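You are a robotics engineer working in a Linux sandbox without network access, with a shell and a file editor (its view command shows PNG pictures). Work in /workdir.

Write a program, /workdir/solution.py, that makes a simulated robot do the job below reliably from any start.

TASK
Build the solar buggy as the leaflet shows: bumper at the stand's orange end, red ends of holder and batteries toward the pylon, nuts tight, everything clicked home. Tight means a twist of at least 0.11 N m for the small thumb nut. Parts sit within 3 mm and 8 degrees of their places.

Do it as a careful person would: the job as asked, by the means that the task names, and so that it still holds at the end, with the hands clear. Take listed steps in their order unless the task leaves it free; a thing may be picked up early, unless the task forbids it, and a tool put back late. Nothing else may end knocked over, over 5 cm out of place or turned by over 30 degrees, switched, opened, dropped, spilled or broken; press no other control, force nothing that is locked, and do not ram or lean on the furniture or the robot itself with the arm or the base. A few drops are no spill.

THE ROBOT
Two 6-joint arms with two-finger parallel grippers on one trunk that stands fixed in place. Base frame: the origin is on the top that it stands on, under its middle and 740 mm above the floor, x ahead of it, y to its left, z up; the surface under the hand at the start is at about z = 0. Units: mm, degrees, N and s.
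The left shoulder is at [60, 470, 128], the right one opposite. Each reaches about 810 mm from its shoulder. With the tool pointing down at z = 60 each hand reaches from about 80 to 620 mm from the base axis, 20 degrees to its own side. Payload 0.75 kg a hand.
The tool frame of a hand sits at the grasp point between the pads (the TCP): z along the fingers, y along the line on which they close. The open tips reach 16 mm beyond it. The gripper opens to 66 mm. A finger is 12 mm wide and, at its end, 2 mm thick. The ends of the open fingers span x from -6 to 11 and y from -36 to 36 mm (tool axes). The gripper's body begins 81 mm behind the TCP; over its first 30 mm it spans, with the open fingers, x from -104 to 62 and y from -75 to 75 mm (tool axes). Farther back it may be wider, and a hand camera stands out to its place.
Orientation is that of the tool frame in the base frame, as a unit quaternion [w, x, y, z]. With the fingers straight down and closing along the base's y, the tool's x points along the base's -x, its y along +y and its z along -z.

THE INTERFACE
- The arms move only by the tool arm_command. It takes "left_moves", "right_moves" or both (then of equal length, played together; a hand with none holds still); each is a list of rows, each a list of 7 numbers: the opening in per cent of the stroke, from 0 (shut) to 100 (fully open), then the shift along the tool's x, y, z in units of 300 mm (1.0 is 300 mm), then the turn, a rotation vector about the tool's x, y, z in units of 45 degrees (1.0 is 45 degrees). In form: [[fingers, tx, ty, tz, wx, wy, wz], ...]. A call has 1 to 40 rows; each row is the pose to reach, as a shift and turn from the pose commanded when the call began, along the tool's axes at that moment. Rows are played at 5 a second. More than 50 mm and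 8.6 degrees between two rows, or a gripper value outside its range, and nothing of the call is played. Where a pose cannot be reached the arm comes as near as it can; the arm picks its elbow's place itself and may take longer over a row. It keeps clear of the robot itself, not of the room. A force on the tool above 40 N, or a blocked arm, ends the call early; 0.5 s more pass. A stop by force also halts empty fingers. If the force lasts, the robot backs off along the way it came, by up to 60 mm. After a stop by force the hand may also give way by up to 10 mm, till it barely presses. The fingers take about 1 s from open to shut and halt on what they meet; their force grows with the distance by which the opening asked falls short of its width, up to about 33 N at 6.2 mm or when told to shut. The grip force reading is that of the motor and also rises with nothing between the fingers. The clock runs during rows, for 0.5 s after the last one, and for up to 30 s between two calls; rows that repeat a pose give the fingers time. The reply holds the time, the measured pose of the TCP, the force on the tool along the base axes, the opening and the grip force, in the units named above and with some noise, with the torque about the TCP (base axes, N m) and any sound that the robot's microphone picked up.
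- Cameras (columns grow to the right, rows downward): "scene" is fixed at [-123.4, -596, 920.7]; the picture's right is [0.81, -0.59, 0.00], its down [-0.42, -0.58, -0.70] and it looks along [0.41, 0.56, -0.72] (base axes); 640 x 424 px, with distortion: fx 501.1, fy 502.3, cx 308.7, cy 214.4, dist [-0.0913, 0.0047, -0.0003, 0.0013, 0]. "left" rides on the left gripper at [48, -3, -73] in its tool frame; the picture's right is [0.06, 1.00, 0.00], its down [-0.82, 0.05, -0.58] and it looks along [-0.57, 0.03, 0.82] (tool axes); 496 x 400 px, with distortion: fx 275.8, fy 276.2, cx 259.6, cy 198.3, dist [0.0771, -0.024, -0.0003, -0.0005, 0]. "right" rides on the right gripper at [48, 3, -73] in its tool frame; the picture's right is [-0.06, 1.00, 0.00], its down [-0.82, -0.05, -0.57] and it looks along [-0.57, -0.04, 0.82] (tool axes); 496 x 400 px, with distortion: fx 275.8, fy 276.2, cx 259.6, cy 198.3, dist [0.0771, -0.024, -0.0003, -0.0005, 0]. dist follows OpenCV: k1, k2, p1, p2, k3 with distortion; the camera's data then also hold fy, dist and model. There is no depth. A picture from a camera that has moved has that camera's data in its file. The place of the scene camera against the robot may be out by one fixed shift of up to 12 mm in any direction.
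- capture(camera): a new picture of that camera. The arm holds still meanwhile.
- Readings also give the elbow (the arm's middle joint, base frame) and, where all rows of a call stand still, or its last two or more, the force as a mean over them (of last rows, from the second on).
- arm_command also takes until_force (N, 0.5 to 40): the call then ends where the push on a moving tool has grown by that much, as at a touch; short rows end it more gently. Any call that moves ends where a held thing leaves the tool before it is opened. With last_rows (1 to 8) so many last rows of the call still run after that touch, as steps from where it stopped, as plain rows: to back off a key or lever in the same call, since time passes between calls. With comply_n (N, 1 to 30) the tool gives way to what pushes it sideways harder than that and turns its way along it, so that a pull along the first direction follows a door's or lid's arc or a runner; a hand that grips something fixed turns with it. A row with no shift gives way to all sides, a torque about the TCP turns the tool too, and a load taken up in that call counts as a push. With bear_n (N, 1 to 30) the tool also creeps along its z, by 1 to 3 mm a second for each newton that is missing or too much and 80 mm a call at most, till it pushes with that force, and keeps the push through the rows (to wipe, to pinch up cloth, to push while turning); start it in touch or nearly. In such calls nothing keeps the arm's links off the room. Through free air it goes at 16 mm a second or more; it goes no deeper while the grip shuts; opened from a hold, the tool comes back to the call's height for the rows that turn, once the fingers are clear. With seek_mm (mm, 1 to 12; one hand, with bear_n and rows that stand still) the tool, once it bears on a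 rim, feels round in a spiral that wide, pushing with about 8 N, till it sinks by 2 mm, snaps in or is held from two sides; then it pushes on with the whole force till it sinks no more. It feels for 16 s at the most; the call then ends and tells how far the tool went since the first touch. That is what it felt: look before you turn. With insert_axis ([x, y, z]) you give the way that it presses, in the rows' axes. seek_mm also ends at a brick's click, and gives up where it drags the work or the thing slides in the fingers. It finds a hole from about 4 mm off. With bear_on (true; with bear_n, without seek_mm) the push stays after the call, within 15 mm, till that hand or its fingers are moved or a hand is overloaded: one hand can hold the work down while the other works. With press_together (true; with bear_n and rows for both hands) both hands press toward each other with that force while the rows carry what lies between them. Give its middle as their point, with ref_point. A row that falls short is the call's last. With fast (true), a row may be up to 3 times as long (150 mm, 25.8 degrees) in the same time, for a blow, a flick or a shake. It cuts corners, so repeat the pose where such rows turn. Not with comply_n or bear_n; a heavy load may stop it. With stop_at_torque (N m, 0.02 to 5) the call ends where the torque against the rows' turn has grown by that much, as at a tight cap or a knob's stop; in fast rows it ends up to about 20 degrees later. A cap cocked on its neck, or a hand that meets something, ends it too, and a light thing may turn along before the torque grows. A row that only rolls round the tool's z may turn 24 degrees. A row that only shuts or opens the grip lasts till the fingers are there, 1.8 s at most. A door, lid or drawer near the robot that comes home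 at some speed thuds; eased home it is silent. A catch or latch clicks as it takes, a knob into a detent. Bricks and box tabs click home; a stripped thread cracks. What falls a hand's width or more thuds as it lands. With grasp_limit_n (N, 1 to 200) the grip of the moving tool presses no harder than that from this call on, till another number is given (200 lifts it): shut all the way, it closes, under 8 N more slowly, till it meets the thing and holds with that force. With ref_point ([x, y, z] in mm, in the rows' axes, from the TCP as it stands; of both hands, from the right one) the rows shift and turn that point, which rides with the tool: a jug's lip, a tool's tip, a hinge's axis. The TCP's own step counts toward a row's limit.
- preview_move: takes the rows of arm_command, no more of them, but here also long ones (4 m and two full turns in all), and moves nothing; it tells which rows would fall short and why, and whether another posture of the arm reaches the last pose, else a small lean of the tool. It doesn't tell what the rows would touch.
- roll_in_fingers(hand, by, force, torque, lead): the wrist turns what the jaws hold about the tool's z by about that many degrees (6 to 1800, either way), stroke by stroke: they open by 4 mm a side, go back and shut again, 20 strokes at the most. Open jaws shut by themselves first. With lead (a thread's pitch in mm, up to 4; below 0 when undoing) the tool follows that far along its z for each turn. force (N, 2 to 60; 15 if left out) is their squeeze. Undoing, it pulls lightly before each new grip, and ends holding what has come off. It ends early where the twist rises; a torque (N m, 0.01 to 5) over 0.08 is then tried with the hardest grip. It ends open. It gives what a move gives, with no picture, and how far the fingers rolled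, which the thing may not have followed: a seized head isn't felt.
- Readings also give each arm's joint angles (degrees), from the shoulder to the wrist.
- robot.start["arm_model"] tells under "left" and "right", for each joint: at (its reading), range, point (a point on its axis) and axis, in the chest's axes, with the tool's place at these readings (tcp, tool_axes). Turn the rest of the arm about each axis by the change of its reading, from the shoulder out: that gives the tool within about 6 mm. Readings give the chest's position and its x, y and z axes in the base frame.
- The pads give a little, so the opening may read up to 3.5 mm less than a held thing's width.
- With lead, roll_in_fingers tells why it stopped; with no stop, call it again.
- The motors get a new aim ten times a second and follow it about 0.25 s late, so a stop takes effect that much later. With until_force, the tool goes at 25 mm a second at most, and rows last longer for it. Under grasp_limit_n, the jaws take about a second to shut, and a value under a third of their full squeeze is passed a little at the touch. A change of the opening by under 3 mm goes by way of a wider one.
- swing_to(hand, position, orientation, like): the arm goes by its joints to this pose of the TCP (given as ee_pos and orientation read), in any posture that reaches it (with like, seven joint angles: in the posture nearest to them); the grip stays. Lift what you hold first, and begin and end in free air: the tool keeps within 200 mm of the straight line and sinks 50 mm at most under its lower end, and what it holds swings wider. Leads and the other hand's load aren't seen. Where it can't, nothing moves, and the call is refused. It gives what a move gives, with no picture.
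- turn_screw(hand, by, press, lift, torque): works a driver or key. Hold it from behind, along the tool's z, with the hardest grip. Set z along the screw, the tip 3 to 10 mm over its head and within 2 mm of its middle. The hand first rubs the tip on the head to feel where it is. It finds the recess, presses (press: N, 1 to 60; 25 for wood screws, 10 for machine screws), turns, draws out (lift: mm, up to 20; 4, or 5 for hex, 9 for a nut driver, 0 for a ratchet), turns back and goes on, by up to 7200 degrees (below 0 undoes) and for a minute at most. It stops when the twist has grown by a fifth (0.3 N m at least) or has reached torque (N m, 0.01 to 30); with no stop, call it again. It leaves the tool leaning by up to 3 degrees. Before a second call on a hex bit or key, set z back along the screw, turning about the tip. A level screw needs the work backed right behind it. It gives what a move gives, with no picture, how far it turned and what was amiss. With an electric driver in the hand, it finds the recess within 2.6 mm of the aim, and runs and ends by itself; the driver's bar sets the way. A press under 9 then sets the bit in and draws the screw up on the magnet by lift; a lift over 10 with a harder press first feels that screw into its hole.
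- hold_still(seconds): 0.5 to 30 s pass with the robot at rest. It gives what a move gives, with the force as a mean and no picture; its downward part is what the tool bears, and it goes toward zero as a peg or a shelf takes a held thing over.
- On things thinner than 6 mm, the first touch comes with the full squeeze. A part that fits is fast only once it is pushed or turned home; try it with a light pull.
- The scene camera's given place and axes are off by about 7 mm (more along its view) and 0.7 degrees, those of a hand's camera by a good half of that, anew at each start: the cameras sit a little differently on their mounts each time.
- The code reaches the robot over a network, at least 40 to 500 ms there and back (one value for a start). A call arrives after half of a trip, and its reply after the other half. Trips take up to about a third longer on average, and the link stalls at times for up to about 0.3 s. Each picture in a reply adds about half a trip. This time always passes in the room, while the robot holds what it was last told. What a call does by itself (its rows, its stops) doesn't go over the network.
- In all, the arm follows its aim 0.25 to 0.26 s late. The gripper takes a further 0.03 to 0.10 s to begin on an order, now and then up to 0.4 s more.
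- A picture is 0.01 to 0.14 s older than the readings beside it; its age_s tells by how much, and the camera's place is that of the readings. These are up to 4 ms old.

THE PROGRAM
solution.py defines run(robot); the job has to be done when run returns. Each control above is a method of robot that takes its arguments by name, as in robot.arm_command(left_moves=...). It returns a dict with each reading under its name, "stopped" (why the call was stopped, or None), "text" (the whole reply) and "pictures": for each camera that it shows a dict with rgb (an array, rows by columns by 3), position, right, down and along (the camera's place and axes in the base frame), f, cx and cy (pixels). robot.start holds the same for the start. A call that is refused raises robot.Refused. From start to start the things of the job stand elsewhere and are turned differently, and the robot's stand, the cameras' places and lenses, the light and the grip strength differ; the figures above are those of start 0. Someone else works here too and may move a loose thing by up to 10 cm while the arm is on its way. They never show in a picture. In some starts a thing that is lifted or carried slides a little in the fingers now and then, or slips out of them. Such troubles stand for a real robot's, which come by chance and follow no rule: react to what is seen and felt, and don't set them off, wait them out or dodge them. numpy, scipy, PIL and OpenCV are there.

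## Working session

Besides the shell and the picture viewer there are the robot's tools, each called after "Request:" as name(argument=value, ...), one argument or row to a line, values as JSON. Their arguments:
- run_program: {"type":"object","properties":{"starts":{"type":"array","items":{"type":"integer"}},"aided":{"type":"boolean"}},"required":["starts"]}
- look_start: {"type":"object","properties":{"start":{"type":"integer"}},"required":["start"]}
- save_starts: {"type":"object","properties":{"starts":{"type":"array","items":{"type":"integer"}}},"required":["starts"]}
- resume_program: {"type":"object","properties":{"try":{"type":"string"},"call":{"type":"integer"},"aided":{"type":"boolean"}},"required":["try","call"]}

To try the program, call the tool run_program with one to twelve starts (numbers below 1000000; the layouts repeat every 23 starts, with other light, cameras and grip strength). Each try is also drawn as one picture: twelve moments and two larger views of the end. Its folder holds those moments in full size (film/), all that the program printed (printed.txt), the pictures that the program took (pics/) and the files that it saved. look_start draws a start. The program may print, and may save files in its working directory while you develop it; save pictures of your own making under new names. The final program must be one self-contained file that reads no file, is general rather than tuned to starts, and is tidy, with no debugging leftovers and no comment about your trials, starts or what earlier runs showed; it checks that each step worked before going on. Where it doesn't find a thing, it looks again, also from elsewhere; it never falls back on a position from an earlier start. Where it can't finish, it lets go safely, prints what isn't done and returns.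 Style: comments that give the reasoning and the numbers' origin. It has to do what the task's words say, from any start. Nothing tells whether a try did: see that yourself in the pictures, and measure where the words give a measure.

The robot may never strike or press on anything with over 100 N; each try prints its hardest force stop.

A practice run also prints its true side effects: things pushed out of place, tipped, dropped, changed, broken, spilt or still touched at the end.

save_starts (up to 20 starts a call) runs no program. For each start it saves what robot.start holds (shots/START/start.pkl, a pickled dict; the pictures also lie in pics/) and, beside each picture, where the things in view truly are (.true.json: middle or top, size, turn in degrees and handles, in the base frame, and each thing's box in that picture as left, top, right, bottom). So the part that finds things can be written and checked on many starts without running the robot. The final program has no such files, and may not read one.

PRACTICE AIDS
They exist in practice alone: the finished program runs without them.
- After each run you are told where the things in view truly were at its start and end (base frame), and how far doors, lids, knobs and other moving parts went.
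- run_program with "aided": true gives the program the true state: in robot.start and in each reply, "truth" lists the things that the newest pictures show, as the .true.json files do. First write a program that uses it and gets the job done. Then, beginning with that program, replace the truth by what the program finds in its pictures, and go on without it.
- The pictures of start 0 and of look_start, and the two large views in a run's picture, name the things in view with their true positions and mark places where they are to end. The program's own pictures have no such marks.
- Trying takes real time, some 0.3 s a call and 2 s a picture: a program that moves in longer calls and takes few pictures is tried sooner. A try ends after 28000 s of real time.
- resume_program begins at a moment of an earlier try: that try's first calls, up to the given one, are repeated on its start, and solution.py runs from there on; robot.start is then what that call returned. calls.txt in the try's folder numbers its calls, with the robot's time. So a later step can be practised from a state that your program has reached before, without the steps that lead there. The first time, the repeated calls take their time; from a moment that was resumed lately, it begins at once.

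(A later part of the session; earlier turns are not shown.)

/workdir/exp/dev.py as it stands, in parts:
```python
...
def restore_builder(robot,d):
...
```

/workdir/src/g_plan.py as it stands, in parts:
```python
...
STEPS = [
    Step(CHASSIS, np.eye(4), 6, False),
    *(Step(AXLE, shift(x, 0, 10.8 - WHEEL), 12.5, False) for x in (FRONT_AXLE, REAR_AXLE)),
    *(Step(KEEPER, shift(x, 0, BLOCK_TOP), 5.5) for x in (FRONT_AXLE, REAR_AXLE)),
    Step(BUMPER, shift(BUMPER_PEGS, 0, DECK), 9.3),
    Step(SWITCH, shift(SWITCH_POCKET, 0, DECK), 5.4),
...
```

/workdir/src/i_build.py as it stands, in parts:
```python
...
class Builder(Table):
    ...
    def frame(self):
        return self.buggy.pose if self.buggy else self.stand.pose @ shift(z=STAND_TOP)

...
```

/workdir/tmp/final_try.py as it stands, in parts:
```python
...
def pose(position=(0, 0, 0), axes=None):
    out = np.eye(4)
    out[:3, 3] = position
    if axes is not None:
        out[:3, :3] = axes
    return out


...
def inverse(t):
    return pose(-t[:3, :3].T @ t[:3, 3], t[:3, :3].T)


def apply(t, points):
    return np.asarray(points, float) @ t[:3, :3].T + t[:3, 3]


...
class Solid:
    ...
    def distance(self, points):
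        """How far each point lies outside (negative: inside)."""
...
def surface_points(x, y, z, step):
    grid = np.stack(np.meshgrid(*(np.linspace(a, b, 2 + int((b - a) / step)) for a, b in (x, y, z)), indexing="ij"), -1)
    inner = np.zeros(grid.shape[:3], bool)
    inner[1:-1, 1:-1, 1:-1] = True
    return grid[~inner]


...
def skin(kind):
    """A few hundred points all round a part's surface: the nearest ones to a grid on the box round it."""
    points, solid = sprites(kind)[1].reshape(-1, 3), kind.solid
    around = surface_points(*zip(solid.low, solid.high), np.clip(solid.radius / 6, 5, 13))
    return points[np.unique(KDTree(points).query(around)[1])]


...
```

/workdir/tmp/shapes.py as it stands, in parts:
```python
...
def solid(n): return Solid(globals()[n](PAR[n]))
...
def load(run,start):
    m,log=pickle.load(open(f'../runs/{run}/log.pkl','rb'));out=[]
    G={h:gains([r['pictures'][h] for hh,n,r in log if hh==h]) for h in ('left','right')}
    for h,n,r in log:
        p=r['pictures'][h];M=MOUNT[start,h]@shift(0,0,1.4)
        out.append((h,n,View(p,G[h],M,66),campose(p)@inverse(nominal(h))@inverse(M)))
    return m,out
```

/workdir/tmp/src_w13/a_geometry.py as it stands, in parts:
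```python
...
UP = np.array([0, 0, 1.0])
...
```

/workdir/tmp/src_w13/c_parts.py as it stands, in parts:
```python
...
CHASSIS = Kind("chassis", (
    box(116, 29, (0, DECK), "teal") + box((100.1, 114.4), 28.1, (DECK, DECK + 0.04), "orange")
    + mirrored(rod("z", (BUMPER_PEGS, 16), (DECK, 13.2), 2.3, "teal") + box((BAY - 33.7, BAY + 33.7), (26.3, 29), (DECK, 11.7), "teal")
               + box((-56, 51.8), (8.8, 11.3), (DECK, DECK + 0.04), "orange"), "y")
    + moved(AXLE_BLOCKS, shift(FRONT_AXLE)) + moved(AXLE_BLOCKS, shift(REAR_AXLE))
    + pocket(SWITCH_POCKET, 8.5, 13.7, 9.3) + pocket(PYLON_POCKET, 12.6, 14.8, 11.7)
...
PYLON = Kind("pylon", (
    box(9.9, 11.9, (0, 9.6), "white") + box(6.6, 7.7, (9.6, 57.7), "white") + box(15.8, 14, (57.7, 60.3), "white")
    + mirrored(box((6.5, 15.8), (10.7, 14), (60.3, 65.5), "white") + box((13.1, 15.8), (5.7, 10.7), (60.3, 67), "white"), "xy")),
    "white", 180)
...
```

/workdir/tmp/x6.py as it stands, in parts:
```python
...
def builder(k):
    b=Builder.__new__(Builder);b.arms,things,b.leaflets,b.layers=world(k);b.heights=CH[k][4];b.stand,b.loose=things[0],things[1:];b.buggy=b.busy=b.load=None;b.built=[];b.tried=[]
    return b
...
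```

```bash
cd /workdir/tmp; export OMP_NUM_THREADS=1 OPENBLAS_NUM_THREADS=1; cat > y4.py <<'E'
from x6 import *
for k in range(20):
    b=builder(k);txt=''
    for step in STEPS:
        th=min([t for t in b.loose if t.kind is step.kind],key=lambda t:t.pose[1,3]);b.loose.remove(th)
        sol=step.kind.solid;o=surface_points(*zip(sol.low,sol.high),12);o=o[sol.distance(o)<4];S=b.frame()@step.seat
        way=np.vstack([apply(S,o)+h*S[:3,2] for h in np.arange(0,step.lead_in+30,8)])
        way2=np.vstack([apply(S,skin(step.kind))+h*S[:3,2] for h in np.arange(0,step.lead_in+30,8)])
        for t in b.loose:
            d,d2=(t.solid.distance(apply(inverse(t.pose),w)).min() for w in (way,way2))
            if min(d,d2)<14: txt+=f' {step.kind.name[:3]}/{t.kind.name[:3]} {d:.1f}({d2:.1f})'
    print(k,txt)
d=pickle.load(open('../runs/041_start117/state_0.pkl','rb'));b=restore_builder(None,d);step=STEPS[0]
sol=step.kind.solid;o=surface_points(*zip(sol.low,sol.high),12);o=o[sol.distance(o)<4];S=b.frame()@step.seat
for t in b.loose:
    if t.kind is PYLON: print(t.pose[:3,3],S[:3,3],[round(t.solid.distance(apply(inverse(t.pose),apply(S,p)+h*UP)).min(),1) for p in (o,skin(CHASSIS)) for h in (0,10,20,30,40,50)],sol.low,sol.high)
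E
python3 y4.py
```

```text
0  cha/spa 9.9(10.3) axl/spa 0.0(0.4) bum/spa 10.8(10.9)
1 
2  cha/pyl 5.0(2.8) axl/pyl -4.8(-4.4) kee/pyl 5.0(5.0) pan/pyl 2.8(2.7)
3  axl/pyl 12.3(12.6)
4  cha/bat 13.9(14.5) cha/pyl 6.8(7.9) axl/pyl -0.4(-1.2) axl/bat 3.9(4.4) kee/pyl 7.9(7.9)
5 
6 
7  axl/mot 13.4(16.2)
8  cha/spa 11.7(11.1)
9  cha/bat 12.5(12.6) axl/bat -1.2(-0.5)
10  cha/axl 10.6(10.2)
11  cha/pyl 8.6(6.7) axl/pyl -0.3(-0.9) kee/pyl 12.9(13.1) bum/pyl 5.8(4.9)
12 
13 
14  axl/nut 12.2(12.9) axl/cli 5.8(8.4)
15 
16  axl/swi 6.2(6.7) axl/bat 10.8(11.1)
17  cha/pyl 6.2(4.3) axl/pyl -5.9(-5.6) kee/pyl 6.5(6.6) bum/pyl 4.0(4.0)
18 
19 
[334.83 -71.26   0.  ] [288.68  -9.31  20.  ] [np.float64(8.6), np.float64(8.6), np.float64(8.2), np.float64(4.7), np.float64(2.0), np.float64(4.9), np.float64(9.4), np.float64(9.4), np.float64(5.0), np.float64(4.3), np.float64(1.7), np.float64(5.1)] [-116.  -29.    0.] [116.  29.  55.]
```

```bash
cd /workdir; ls; wc -l src/*; cat src/g_plan.py
```

```text
__pycache__
build.py
exp
pics
runs
shots
solution.py
src
start0
tmp
    10 src/_head.py
    97 src/a_geometry.py
   143 src/b_solids.py
   194 src/c_parts.py
   309 src/d_vision.py
   264 src/e_arm.py
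   391 src/f_world.py
   162 src/f_zstray.py
   434 src/g_plan.py
   216 src/h_table.py
   551 src/i_build.py
    13 src/z_run.py
  2784 total


# ------------------------------------------------------------------ the job
# The leaflet's steps in their order. Seats are poses in the chassis's frame.

class Step:
    """lead_in: how far out of its seat a part is clear of what it goes onto. It goes in along its own -z."""

    def __init__(self, kind, seat, lead_in, clicks=True):
        self.kind, self.seat, self.lead_in, self.clicks = kind, seat, lead_in, clicks
        self.depth = THREAD if kind is NUT else 0.0
        # N: the catches take 6 to 14. On the propeller's level shaft, about 20 lever the pylon out of its pocket.
        self.forces = (11, 14, 17) if kind is PROPELLER else (14, 21) if clicks else (7,)

    def has_entered(self, short):
        """The soft arm gives 2.5 mm before a rim."""
        return short < self.lead_in - 2.5


THREAD = 4.5  # a nut drops onto its post until it is this far from home
PANEL_SEAT = DECK + 36
CRADLE = DECK + 60.3
STEPS = [
    Step(CHASSIS, np.eye(4), 6, False),
    *(Step(AXLE, shift(x, 0, 10.8 - WHEEL), 12.5, False) for x in (FRONT_AXLE, REAR_AXLE)),
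    *(Step(KEEPER, shift(x, 0, BLOCK_TOP), 5.5) for x in (FRONT_AXLE, REAR_AXLE)),
    Step(BUMPER, shift(BUMPER_PEGS, 0, DECK), 9.3),
    Step(SWITCH, shift(SWITCH_POCKET, 0, DECK), 5.4),
    Step(HOLDER, shift(BAY, 0, DECK), 7.8),
    *(Step(BATTERY, shift(BAY, y, DECK + 2.2), 15.5) for y in (15.2, -15.2)),
    *(Step(SPACER, shift(BAY + x, 0, DECK), POST_TOP - DECK, False) for x in (POST, -POST)),
    Step(PANEL, shift(BAY, 0, PANEL_SEAT), POST_TOP - PANEL_SEAT, False),
    *(Step(NUT, shift(BAY + x, 0, PANEL_SEAT + 3.5), POST_TOP - PANEL_SEAT - 3.5, False) for x in (POST, -POST)),
    Step(PYLON, shift(PYLON_POCKET, 0, DECK), 7.8),
    Step(MOTOR, shift(PYLON_POCKET, 0, CRADLE), 6.7, False),
    Step(CLIP, shift(PYLON_POCKET, 0, CRADLE), 7),
    Step(PROPELLER, shift(PYLON_POCKET - 17.5, 0, CRADLE + 7.5) @ spin("y", -90), 6.5),
]


class Pinch:
    """Two faces to hold a part by: their middle, the heading of the line between them, and their distance."""

    def __init__(self, middle, yaw, width, cost=0.0, frame=np.eye(4), reaches=(9, 6, 4, 2), leans=range(-180, 180, 10)):
        self.frame = frame @ pose(middle) @ spin("z", yaw - 90)
        self.width, self.cost, self.reaches, self.leans = width, cost, reaches, leans


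def all_round(middle, width, cost=0.0, **options):
    return [Pinch(middle, yaw, width, cost, **options) for yaw in range(0, 180, 15)]


PINCHES = {
    CHASSIS: [Pinch((BAY + x, 0, 5), 90, 58, abs(x) / 20, reaches=(4, 3, 2)) for x in (0, -20, 20)]
    + [Pinch((BAY, y, 7.5), 90, 2.6, 6, reaches=(3.5,)) for y in (27.7, -27.7)],
    AXLE: [Pinch((0, 0, WHEEL), 0, 12, 0, AXLE.rolled(a), reaches=(5, 4, 3)) for a in range(0, 180, 15)],
    KEEPER: [Pinch((0, 0, 5), yaw, width, cost, reaches=(4, 3, 2, 1)) for yaw, width, cost in ((0, 24, 0), (90, 56, 3))],
    BUMPER: [Pinch((x, 0, 9), 90, 56, abs(x) / 4) for x in (0, 2, -2)] + [Pinch((0, 0, 8), 0, 14)],
    SWITCH: [Pinch((0, 0, 11), yaw, width, reaches=(4, 2.5, 1)) for yaw, width in ((90, 22), (0, 12))],
    HOLDER: [Pinch((x, 0, 5.5), 90, 15, reaches=(3, 2)) for x in (17.5, -17.5)]
    + [Pinch((x, 0, 4.5), 90, 50, 3, reaches=(3, 2)) for x in (18, -18)]
    + [Pinch((0, y, 9), 0, 59, 3, reaches=(6, 4)) for y in (15, -15)],
    BATTERY: [Pinch((0, 0, 7), 90, 14, 0, BATTERY.rolled(a), reaches=(5, 4, 3)) for a in range(0, 180, 15)]
    + [Pinch((0, 0, 7), 0, 50, 3, reaches=(5, 4))],
    SPACER: all_round((0, 0, 27), 14),
    PANEL: [Pinch((x, 0, 1.7), 90, 56, abs(x) / 10, reaches=(5, 3, 0.7)) for x in (0, -15, 15)],
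    NUT: all_round((0, 0, 8), 20.6, reaches=(4, 3)),
    PYLON: [Pinch((0, 0, 62), yaw, width, reaches=(16, 12, 9, 6)) for yaw, width in ((90, 28), (0, 31.6))]
    + [Pinch((0, 0, z), yaw, width, 3, reaches=(6, 4)) for z in (20, 35) for yaw, width in ((90, 15.4), (0, 13.2))],
    # The cradle's walls end 2.3 mm below the motor's middle. A tip that reached lower could jam between a wall and the motor.
    MOTOR: [Pinch((0, 0, 7.5), 90, 19.8, reaches=(1.7 / math.cos(lean * DEG) - 5 * math.tan(abs(lean) * DEG),), leans=(lean,))
            for lean in range(-40, 41, 10)] + [Pinch((0, 0, 7.5), 90, 19.8, reaches=(5, 4, 3), leans=range(60, 301, 10))],
    CLIP: [Pinch((0, 0, 13), 90, 27), Pinch((0, 0, 14), 0, 11.8, 2)],
    # Only 1.5 mm of the hub rise above the blades, and a leaning fingertip would lose half of that.
    PROPELLER: [Pinch((0, 0, 10), HUB_ABOVE + yaw, 21, reaches=(1.6,), leans=(0,)) for yaw in (0, 90)]
    + [Pinch((0, 0, 1.5), HUB_BELOW + yaw, 21, reaches=(1.5,), leans=range(130, 231, 10)) for yaw in (0, 90)]
    + [Pinch((0, 0, 0), 90, 1, 3, spin("z", yaw) @ BLADE @ spin("x", 90), reaches=(7,)) for yaw in range(0, 360, 90)],
}


def fingertips(top, width=0, yaws=range(0, 180, 15), frame=np.eye(4)):
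    """Ways to set the fingertips on a part's top. When they lean, a corner of their 10 mm comes first."""
    return [Pinch((0, 0, top), yaw, width, 0, frame, (-0.4 - 5 * math.tan(lean * DEG),), {lean, -lean})
            for yaw in yaws for lean in (0, 20, 30, 40)]


def presses(kind):
    """Where a part is pressed home or dragged, in each of its rests. The tips straddle the switch's rocker and the spacer's post."""
    found = {SWITCH: fingertips(14.9, 16, [90]), SPACER: fingertips(36, 9), NUT: fingertips(13.1)}.get(kind, [])
    for rest in kind.rests[bool(found):]:
        frame = inverse(rest.pose)
        depth = kind.solid.cast(apply(frame, 100 * UP), -frame[None, :3, 2])[0][0]
        found += fingertips(100 - depth, frame=frame) if rest.stable and np.isfinite(depth) else []
    return found


# ------------------------------------------------------------------ planning

PAD_X = 3.6  # the middle of a fingertip along the tool's x
STOPOVER_COST = 8.0  # a second pick is about as risky as leaning the hand by 40 degrees
HOVER = 55.0  # from this far back the camera sees a part whole and the fingers are clear of it
ROBOT = Thing(Kind("robot", rod("z", (0, 0), (0, 45), 62, "grey") + rod("z", (0, 0), (45, 800), 30, "grey") + mirrored(
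    rod("z", (60, 470), (0, 30), 125, "black") + rod("z", (60, 470), (30, 200), 70, "black"), "y"), "black", 360), np.eye(4))
# The wall stands 210 mm behind the leaflets' front edges (measured in the pictures).
WALL = Kind("wall", box((208, 400), 900, (0, 900), "grey"), "grey", 360)

# Rail, camera, the bracket opposite it (two boxes) and wrist, as ranges of the tool's x, y and z.
HAND_BLOCKS = (((-37, 37), (-76, 76), (-106, -80)), ((37, 63), (-14, 14), (-96, -68)), ((-116, -85), (-27, 27), (-125, -95)),
               ((-85, -30), (-27, 27), (-137, -106)), ((-30, 30), (-30, 30), (-240, -106)))


def surface_points(x, y, z, step):
    grid = np.stack(np.meshgrid(*(np.linspace(a, b, 2 + int((b - a) / step)) for a, b in (x, y, z)), indexing="ij"), -1)
    inner = np.zeros(grid.shape[:3], bool)
    inner[1:-1, 1:-1, 1:-1] = True
    return grid[~inner]


@functools.lru_cache(None)
def skin(kind):
    """A few hundred points all round a part's surface: the nearest ones to a grid on the box round it."""
    points, solid = sprites(kind)[1].reshape(-1, 3), kind.solid
    around = surface_points(*zip(solid.low, solid.high), np.clip(solid.radius / 6, 5, 13))
    return points[np.unique(KDTree(points).query(around)[1])]


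@functools.lru_cache(None)
def hand_points(opening):
    """Points on the hand as rows of x, y, z and the extra room that each is given."""
    rows, table = [], np.array(FINGER[::-1], float)
    for z in [16, 13, 10, 7, 4, 0, -4, -8, -12, -16, -20, -26, -32, -39, -46, -54, -62, -70, -78]:
        x0, x1, thick = (np.interp(z, table[:, 0], table[:, k]) for k in (1, 2, 3))
        ring = surface_points((x0, x1), (opening / 2, opening / 2 + thick), (z, z), 3.5 if z > -21 else 7)
        rows += [np.c_[np.unique(ring, axis=0) * [1, side, 1], np.full(len(ring) // 2, np.interp(z, (-60, 0), (3, 0)))]
                 for side in (-1, 1)]
    for block in HAND_BLOCKS:
        points = surface_points(*block, 14)
        rows.append(np.c_[points, np.full(len(points), 5)])
    return np.concatenate(rows)


class Room:
    """Tells how near points come to the things and the clutter on the table. tried: hand poses used in this step so far."""

    def __init__(self, things, layers, tried=()):
        self.things, self.layers, self.tried, self._openings = things, layers, tried, {}

    @staticmethod
    def layered(heights):
        """For each 6 mm of height: how far it is to the nearest clutter that rises above it."""
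        return np.array([(np.minimum(cv2.distanceTransform(np.uint8(heights <= z), cv2.DIST_L2, 5), 99) - 0.5) * GRID
                         for z in range(0, 102, 6)])

    def distances(self, points, enough):
        """Each point's distance from the nearest obstacle, up to enough."""
        cells = ((points - [GRID_X[0, 0] - GRID / 2, GRID_Y[0, 0] - GRID / 2, 0]) / [GRID, GRID, 6]).astype(int)
        i, j, k = np.clip(cells, 0, np.array(self.layers.shape)[[1, 2, 0]] - 1).T
        least = np.minimum(self.layers[k, i, j], enough)
        low, high, farthest = points.min(0), points.max(0), np.max(enough)
        for thing in self.things:
            centre = thing.centre()
            if np.linalg.norm(centre - np.clip(centre, low, high)) < thing.solid.radius + farthest:
                local = apply(inverse(thing.pose), points)
                near = np.maximum(local - thing.solid.high, thing.solid.low - local).max(1) < least
                if near.any():
                    least[near] = np.minimum(least[near], thing.solid.distance(local[near]))
        return least

    def hand_clearance(self, tool, opening, enough):
        hand = hand_points(round(opening))
        points, extra = apply(tool, hand[:, :3]), hand[:, 3]
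        if (points[:, 2] - extra).min() < 0.9:
            return -9.0
        return (self.distances(points, extra + enough) - extra).min()

    def widest_opening(self, tool, width):
        """The opening that leaves the fingers most room between the part and its neighbours, and that room."""
        key = width, (np.r_[tool[:3, 3] * 3, tool[:3, 1:3].ravel() * 100].round() + 0).tobytes()
        if key not in self._openings:
            best, clear = (-9.0, width), self.hand_clearance(tool, width, 4)
            for play in sorted({min(play, (STROKE - width) / 2) for play in (1.9, 2.8, 4, 6)}) if clear > 0 else ():
                clear = min(clear, self.hand_clearance(tool, width + 2 * play, 4))
                if clear < best[0]:
                    break
                best = min(clear, play - 0.5), width + 2 * play
            self._openings[key] = best[::-1]
        return self._openings[key]


class Grasp:
    """A pose of the tool in the part's frame."""

    def __init__(self, kind, pinch, t, cost):
        self.kind, self.pinch, self.width, self.pose, self.cost = kind, pinch, pinch.width, t, cost

    def fits(self):
        """Whether the hand is clear of the part itself."""
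        hand, solid = hand_points(round(self.width + 3)), self.kind.solid
        points = apply(self.pose, hand[:, :3])
        near = np.maximum(points - solid.high, solid.low - points).max(1) < 10
        return not near.any() or (solid.distance(points[near]) - hand[near, 3]).min() > 0.3


@functools.lru_cache(None)
def grasps(kind, pressing=False):
    """All ways to put the fingers on the part's pinches, or on the place to press it."""
    # A nut has to sit on the axis that the hand rolls about.
    x = 0 if kind is NUT and not pressing else -PAD_X
    return [Grasp(kind, pinch, pinch.frame @ spin("y", lean) @ DOWN @ spin("z", flip) @ shift(x, 0, reach - 16),
                  pinch.cost + 0.4 * (pinch.reaches[0] - reach))
            for pinch in (presses(kind) if pressing else PINCHES[kind])
            for lean in pinch.leans for flip in (0, 180) for reach in pinch.reaches]


def lean_cost(tools, out=UP, most=66):
    lean = np.degrees(np.arccos(np.clip(-tools[..., :3, 2] @ out, -1, 1)))
    return np.where(lean < most, (lean / 15) ** 2, np.inf)


@functools.lru_cache(None)
def leans(kind, rest):
    """What each grasp's lean costs on a part that lies so; inf where the table or the part itself is in the way."""
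    costs = lean_cost(rest.pose @ [grasp.pose for grasp in grasps(kind)])
    for k in np.flatnonzero(np.isfinite(costs)):
        grasp = grasps(kind)[k]
        hand = hand_points(round(grasp.width + 4))
        if (apply(rest.pose @ grasp.pose, hand[:, :3])[:, 2] - hand[:, 3]).min() < 0.9 or not grasp.fits:
            costs[k] = np.inf
    return costs


def awkwardness(arm, tools, widths, *lean_limits):
    """A cost for each tool pose from its lean and the joints' limits; inf where it's out of the question."""
    cost = lean_cost(tools, *lean_limits)
    tips = (tools[..., 2, 3] + 16 * tools[..., 2, 2] + PAD_X * tools[..., 2, 0] - 5 * np.abs(tools[..., 2, 0])
            - (widths / 2 + 4) * np.abs(tools[..., 2, 1]))
    # The robot keeps the ends of the gripper's rail 140 mm from the shoulder's axis (measured with preview_move).
    rail = tools[..., :2, 3] - 93 * tools[..., :2, 2] - arm.points[1, :2]
    apart = np.minimum(*(np.linalg.norm(rail + end * tools[..., :2, 1], axis=-1) for end in (-38, 38)))
    cost[(tips < 0.9) | (apart < 145)] = np.inf
    chosen = np.isfinite(cost)
    margin = np.minimum(*(arm.margin(arm.roughly(tools[chosen] @ shift(z=-back))) for back in (0, HOVER)))
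    cost[chosen] += np.where(margin > 0, 12 / (np.abs(margin) + 4), np.inf)
    return cost


# An arm with its hand round a part at a pose, the opening to use there, and a cost.
Stance = collections.namedtuple("Stance", "arm grasp part opening cost", defaults=(None, None, 0))
# From one stance to another. goal: "seat", "drag" or the rest that the part is laid in.
Move = collections.namedtuple("Move", "cost start end goal")


def cheapest_move(moves):
    return min(filter(None, moves), key=lambda move: move.cost, default=None)


def drawn_out(t, direction, mm):
    """A pose moved by so many mm. A level way climbs, or the wrist would skim over what stands behind the hand."""
    return pose(mm * unit(direction + UP * (direction[2] < 0.3))) @ t


def backed_off(tool, mm=HOVER):
    return drawn_out(tool, -tool[:3, 2], mm)


def stance(arm, grasp, t, room, out=UP, way=45, spare=0):
    """Checks a grasp on a part at t, which comes or goes by so many mm along out. None where it won't do.

    spare: degrees that the joints keep in hand for a part that sits askew in the fingers."""
    tool = t @ grasp.pose
    cost, lifted = awkwardness(arm, tool[None], grasp.width, out)[0], drawn_out(tool, out, way)
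    if np.isinf(cost) or arm.margin(arm.roughly(lifted)) < spare or not grasp.fits:
        return None
    opening, clear = room.widest_opening(tool, grasp.width)
    if clear < 0.5 or any(room.hand_clearance(other, opening, 1) < 0.5 for other in (backed_off(tool), lifted)):
        return None
    # A pose that comes up again has failed before, perhaps for a reason that the models don't hold.
    repeats = sum(np.linalg.norm(twist_between(tool, other) / np.repeat([15, 14 * DEG], 3)) < 1 for other in room.tried)
    return Stance(arm, grasp, t, opening, cost + 6 / (clear + 0.5) - 1.3 + 2 * repeats ** 2)


class Planner:
    """Chooses arm and grasp for a step, with a stop on the table where no one grasp serves both ends."""

    def __init__(self, arms, step, frame, room, pressing=False):
        self.arms, self.step, self.kind, self.frame, self.room = arms, step, step.kind, frame, room
        low, high = self.kind.solid.low, self.kind.solid.high
        self.outline = surface_points(*zip(low, high), 12)
        self.outline = self.outline[self.kind.solid.distance(self.outline) < 4]
        if pressing:
            rolls = [np.eye(4)]
        elif self.kind is PROPELLER:  # it may sit on its shaft at any angle
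            rolls = [spin("z", a) for a in range(0, 90, 15)]
        else:
            rolls = [self.kind.rolled(a) for a in range(0, 360, 15)] if self.kind.axis else [np.eye(4)]
        self.seats = np.array([frame @ step.seat @ twin @ roll for twin in self.kind.twins for roll in rolls])
        self.out = (frame @ step.seat)[:3, 2]
        self.grasps = grasps(self.kind, pressing)
        self.poses, self.widths, self.costs = (np.array([getattr(grasp, name) for grasp in self.grasps])
                                               for name in ("pose", "width", "cost"))
        self.seat_costs = self.bounds(self.seats[:, None], self.out, 3 if self.kind is NUT else 25 if pressing else 56)
        self._ends = {}
        loose = Room([thing for thing in room.things if thing.kind in PARTS], Room.layered(0 * GRID_X))
        way_in = np.vstack([apply(self.seats[0], self.outline) + high * self.out for high in np.arange(0, step.lead_in + 30, 8)])
        self.is_blocked = not pressing and loose.distances(way_in, 5.0).min() < 3

    def bounds(self, t, *lean_limits):
        """The least that each arm's grasps can cost on a part at t."""
        return np.array([awkwardness(arm, t @ self.poses, self.widths, *lean_limits) for arm in self.arms])

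    def end(self, a, k):
        """The best stance for seating the part with arm a and grasp k."""
        if (a, k) not in self._ends:
            best = None
            for seat in np.argsort(self.seat_costs[a, :, k], kind="stable")[:24]:
                if self.seat_costs[a, seat, k] < (best.cost - 0.2 if best else np.inf):
                    option = stance(self.arms[a], self.grasps[k], self.seats[seat], self.room, self.out, self.step.lead_in + 25, 5)
                    best = option if option and (not best or option.cost < best.cost) else best
            self._ends[a, k] = best
        return self._ends[a, k]

    def cheapest(self, bounds, check, count=1, tries=300):
        """Checks arms and grasps in the order of their bounds; gives the best (cost, ...) that check returns."""
        found = []
        for index in np.argsort(bounds, axis=None, kind="stable"):
            a, k = np.unravel_index(index, bounds.shape)
            if not tries or bounds[a, k] >= (found[count - 1][0] - 0.3 if len(found) >= count else np.inf):
                break
            if self.grasps[k].fits:
                tries, result = tries - 1, check(a, k)
                found = sorted(found + [result], key=lambda entry: entry[0]) if result else found
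        return found[:count]

    def ending(self):
        """The best stance at the seat, or None."""
        def check(a, k):
            return self.end(a, k) and (self.costs[k] + self.end(a, k).cost, self.end(a, k))
        return next((end for _, end in self.cheapest(self.costs + self.seat_costs.min(1), check)), None)

    def starts(self, t, further=0.0, count=1):
        """The best (cost, stance, grasp's number) to take a part at t, where each grasp costs something further on."""
        further = self.costs + further

        def check(a, k):
            start = stance(self.arms[a], self.grasps[k], t, self.room)
            return start and (further[k] + start.cost, start, k)
        return self.cheapest(further + self.bounds(t), check, count)

    def direct(self, t):
        """The move from t right into the seat, or None."""
        def check(a, k):
            end = self.end(a, k)
            start = end and stance(self.arms[a], self.grasps[k], t, self.room)
            return start and Move(self.costs[k] + start.cost + 2 * end.cost, start, end, "seat")
        return next(iter(self.cheapest(self.costs + self.bounds(t) + 2 * self.seat_costs.min(1), check)), None)

    def righting(self, tilt):
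        """What each grasp costs for setting down a part that is tilted so, well nearer to upright."""
        return np.min([leans(self.kind, rest) for rest in self.kind.rests if rest.tilt <= max(tilt - 40, 0)], 0)

    def has_room(self, t, mm):
        return self.room.distances(apply(t, self.outline), mm + 1.0).min() > mm

    def free_spots(self):
        """Places on the table with room for the part, and a cost that is lower where there is more."""
        spots = np.array([(x, y, 0) for x in range(110, 500, 20) for y in range(-360, 361, 20)], float)
        room = np.min([self.room.distances(spots + [0, 0, z], 200.0) for z in (3, 14, 35)], 0)
        # The hands need the room round the stand.
        room = np.minimum(room, STAND.solid.distance(apply(inverse(self.frame), spots)) - 30)
        spare = room - np.linalg.norm((self.kind.solid.high - self.kind.solid.low)[:2]) / 2 * (0.4 if self.kind is CHASSIS else 1)
        spots, spare = spots[spare > 10], spare[spare > 10]
        # Within 100 mm of the trunk a part is out of both hands' reach, so a margin is kept from there too.
        return spots, 60 / np.minimum(spare, 50) + np.maximum(200 - np.linalg.norm(spots, axis=1), 0) / 20

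    def stopover(self, t, rest, held=None):
        """The move that leaves the part lying in rest, well placed to go on; or None.

        held: the stance of a hand that already has the part."""
        lying = leans(self.kind, rest)
        legs = [[(0, held, 0)] if held else [(cost, start, lying[k]) for cost, start, k in self.starts(t, lying, 10)]]
        if legs[0] and rest is self.kind.rests[0]:
            def last(a, k):
                end = self.end(a, k)
                return end and (self.costs[k] + 2 * end.cost + lying[k], end, lying[k])
            legs.append(self.cheapest(self.costs + 2 * self.seat_costs.min(1) + lying, last, 10))
        elif legs[0] and rest.stable:
            righting = self.costs + lying + self.righting(rest.tilt)
            legs.append(self.cheapest(np.array([righting] * 2), lambda a, k: (righting[k], Stance(self.arms[a], self.grasps[k]), lying[k]), 20))
        if not all(legs):
            return None
        spots, crowding = self.free_spots()
        places = np.array([pose(spot) for spot in spots]).reshape(-1, 1, 4, 4) @ [spin("z", yaw) @ rest.pose for yaw in range(0, 360, 30)]
        costs = [np.array([cost - lean + awkwardness(leg.arm, places @ leg.grasp.pose, leg.grasp.width) for cost, leg, lean in options])
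                 for options in legs]
        bounds = sum(cost.min(0) for cost in costs) + crowding[:, None]
        for index in np.argsort(bounds, axis=None, kind="stable")[:300]:
            i, j = np.unravel_index(index, bounds.shape)
            if np.isfinite(bounds[i, j]) and self.has_room(places[i, j], 7):
                chosen = [options[cost[:, i, j].argmin()][1] for options, cost in zip(legs, costs)]
                there = [stance(leg.arm, leg.grasp, places[i, j], self.room) for leg in chosen]
                if all(there):
                    return Move(bounds[i, j] + STOPOVER_COST, chosen[0], there[0], rest)
        return None

    def onward(self, t):
        """The best next move for a part at t, or None. One that lies upside down may take two goes to right."""
        if self.is_blocked:
            return None
        moves, tilt = [self.direct(t)], angle_between(t[:3, 2], UP)
        if not moves[0] or moves[0].cost > 2 * STOPOVER_COST:
            moves.append(self.stopover(t, self.kind.rests[0]))
        for gain in (135, 45, -20):  # with no gain, it is only turned so that an arm can lean the right way
            if not any(moves) and tilt > 45:
                moves = [self.stopover(t, rest) for rest in self.kind.rests[1:] if 0 <= tilt - rest.tilt - gain < 90
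                         and angle_between(rest.pose[2, :3], t[2, :3]) < 135 and (gain > 0 or rest.stable)]
        return cheapest_move(moves)

    def drag(self, t):
        """A move that slides the part along the table to where it can be gripped, or None."""
        tips, moves = Planner(self.arms, self.step, self.frame, self.room, pressing=True), []
        on_top = np.array([0 if (t @ grasp.pinch.frame)[2, 2] > 0.8 else np.inf for grasp in tips.grasps])
        touches = [entry[1] for entry in tips.starts(t, on_top, 8)]
        righting = self.righting(angle_between(t[:3, 2], UP))
        for yaw, length in itertools.product(range(0, 360, 30), (50, 90)) if touches else ():
            way = [pose(spin("z", yaw)[:3, 0] * length * share) @ t for share in (0.25, 0.5, 0.75, 1)]
            if all(self.has_room(place, 1) for place in way):
                grips = self.starts(way[-1], righting)
                for start in touches if grips else ():
                    stances = [stance(start.arm, start.grasp, place, self.room) for place in way]
                    if all(stances):
                        moves.append(Move(grips[0][0] + start.cost + stances[-1].cost + length / 40, start, stances[-1], "drag"))
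                        break
        return cheapest_move(moves)
```

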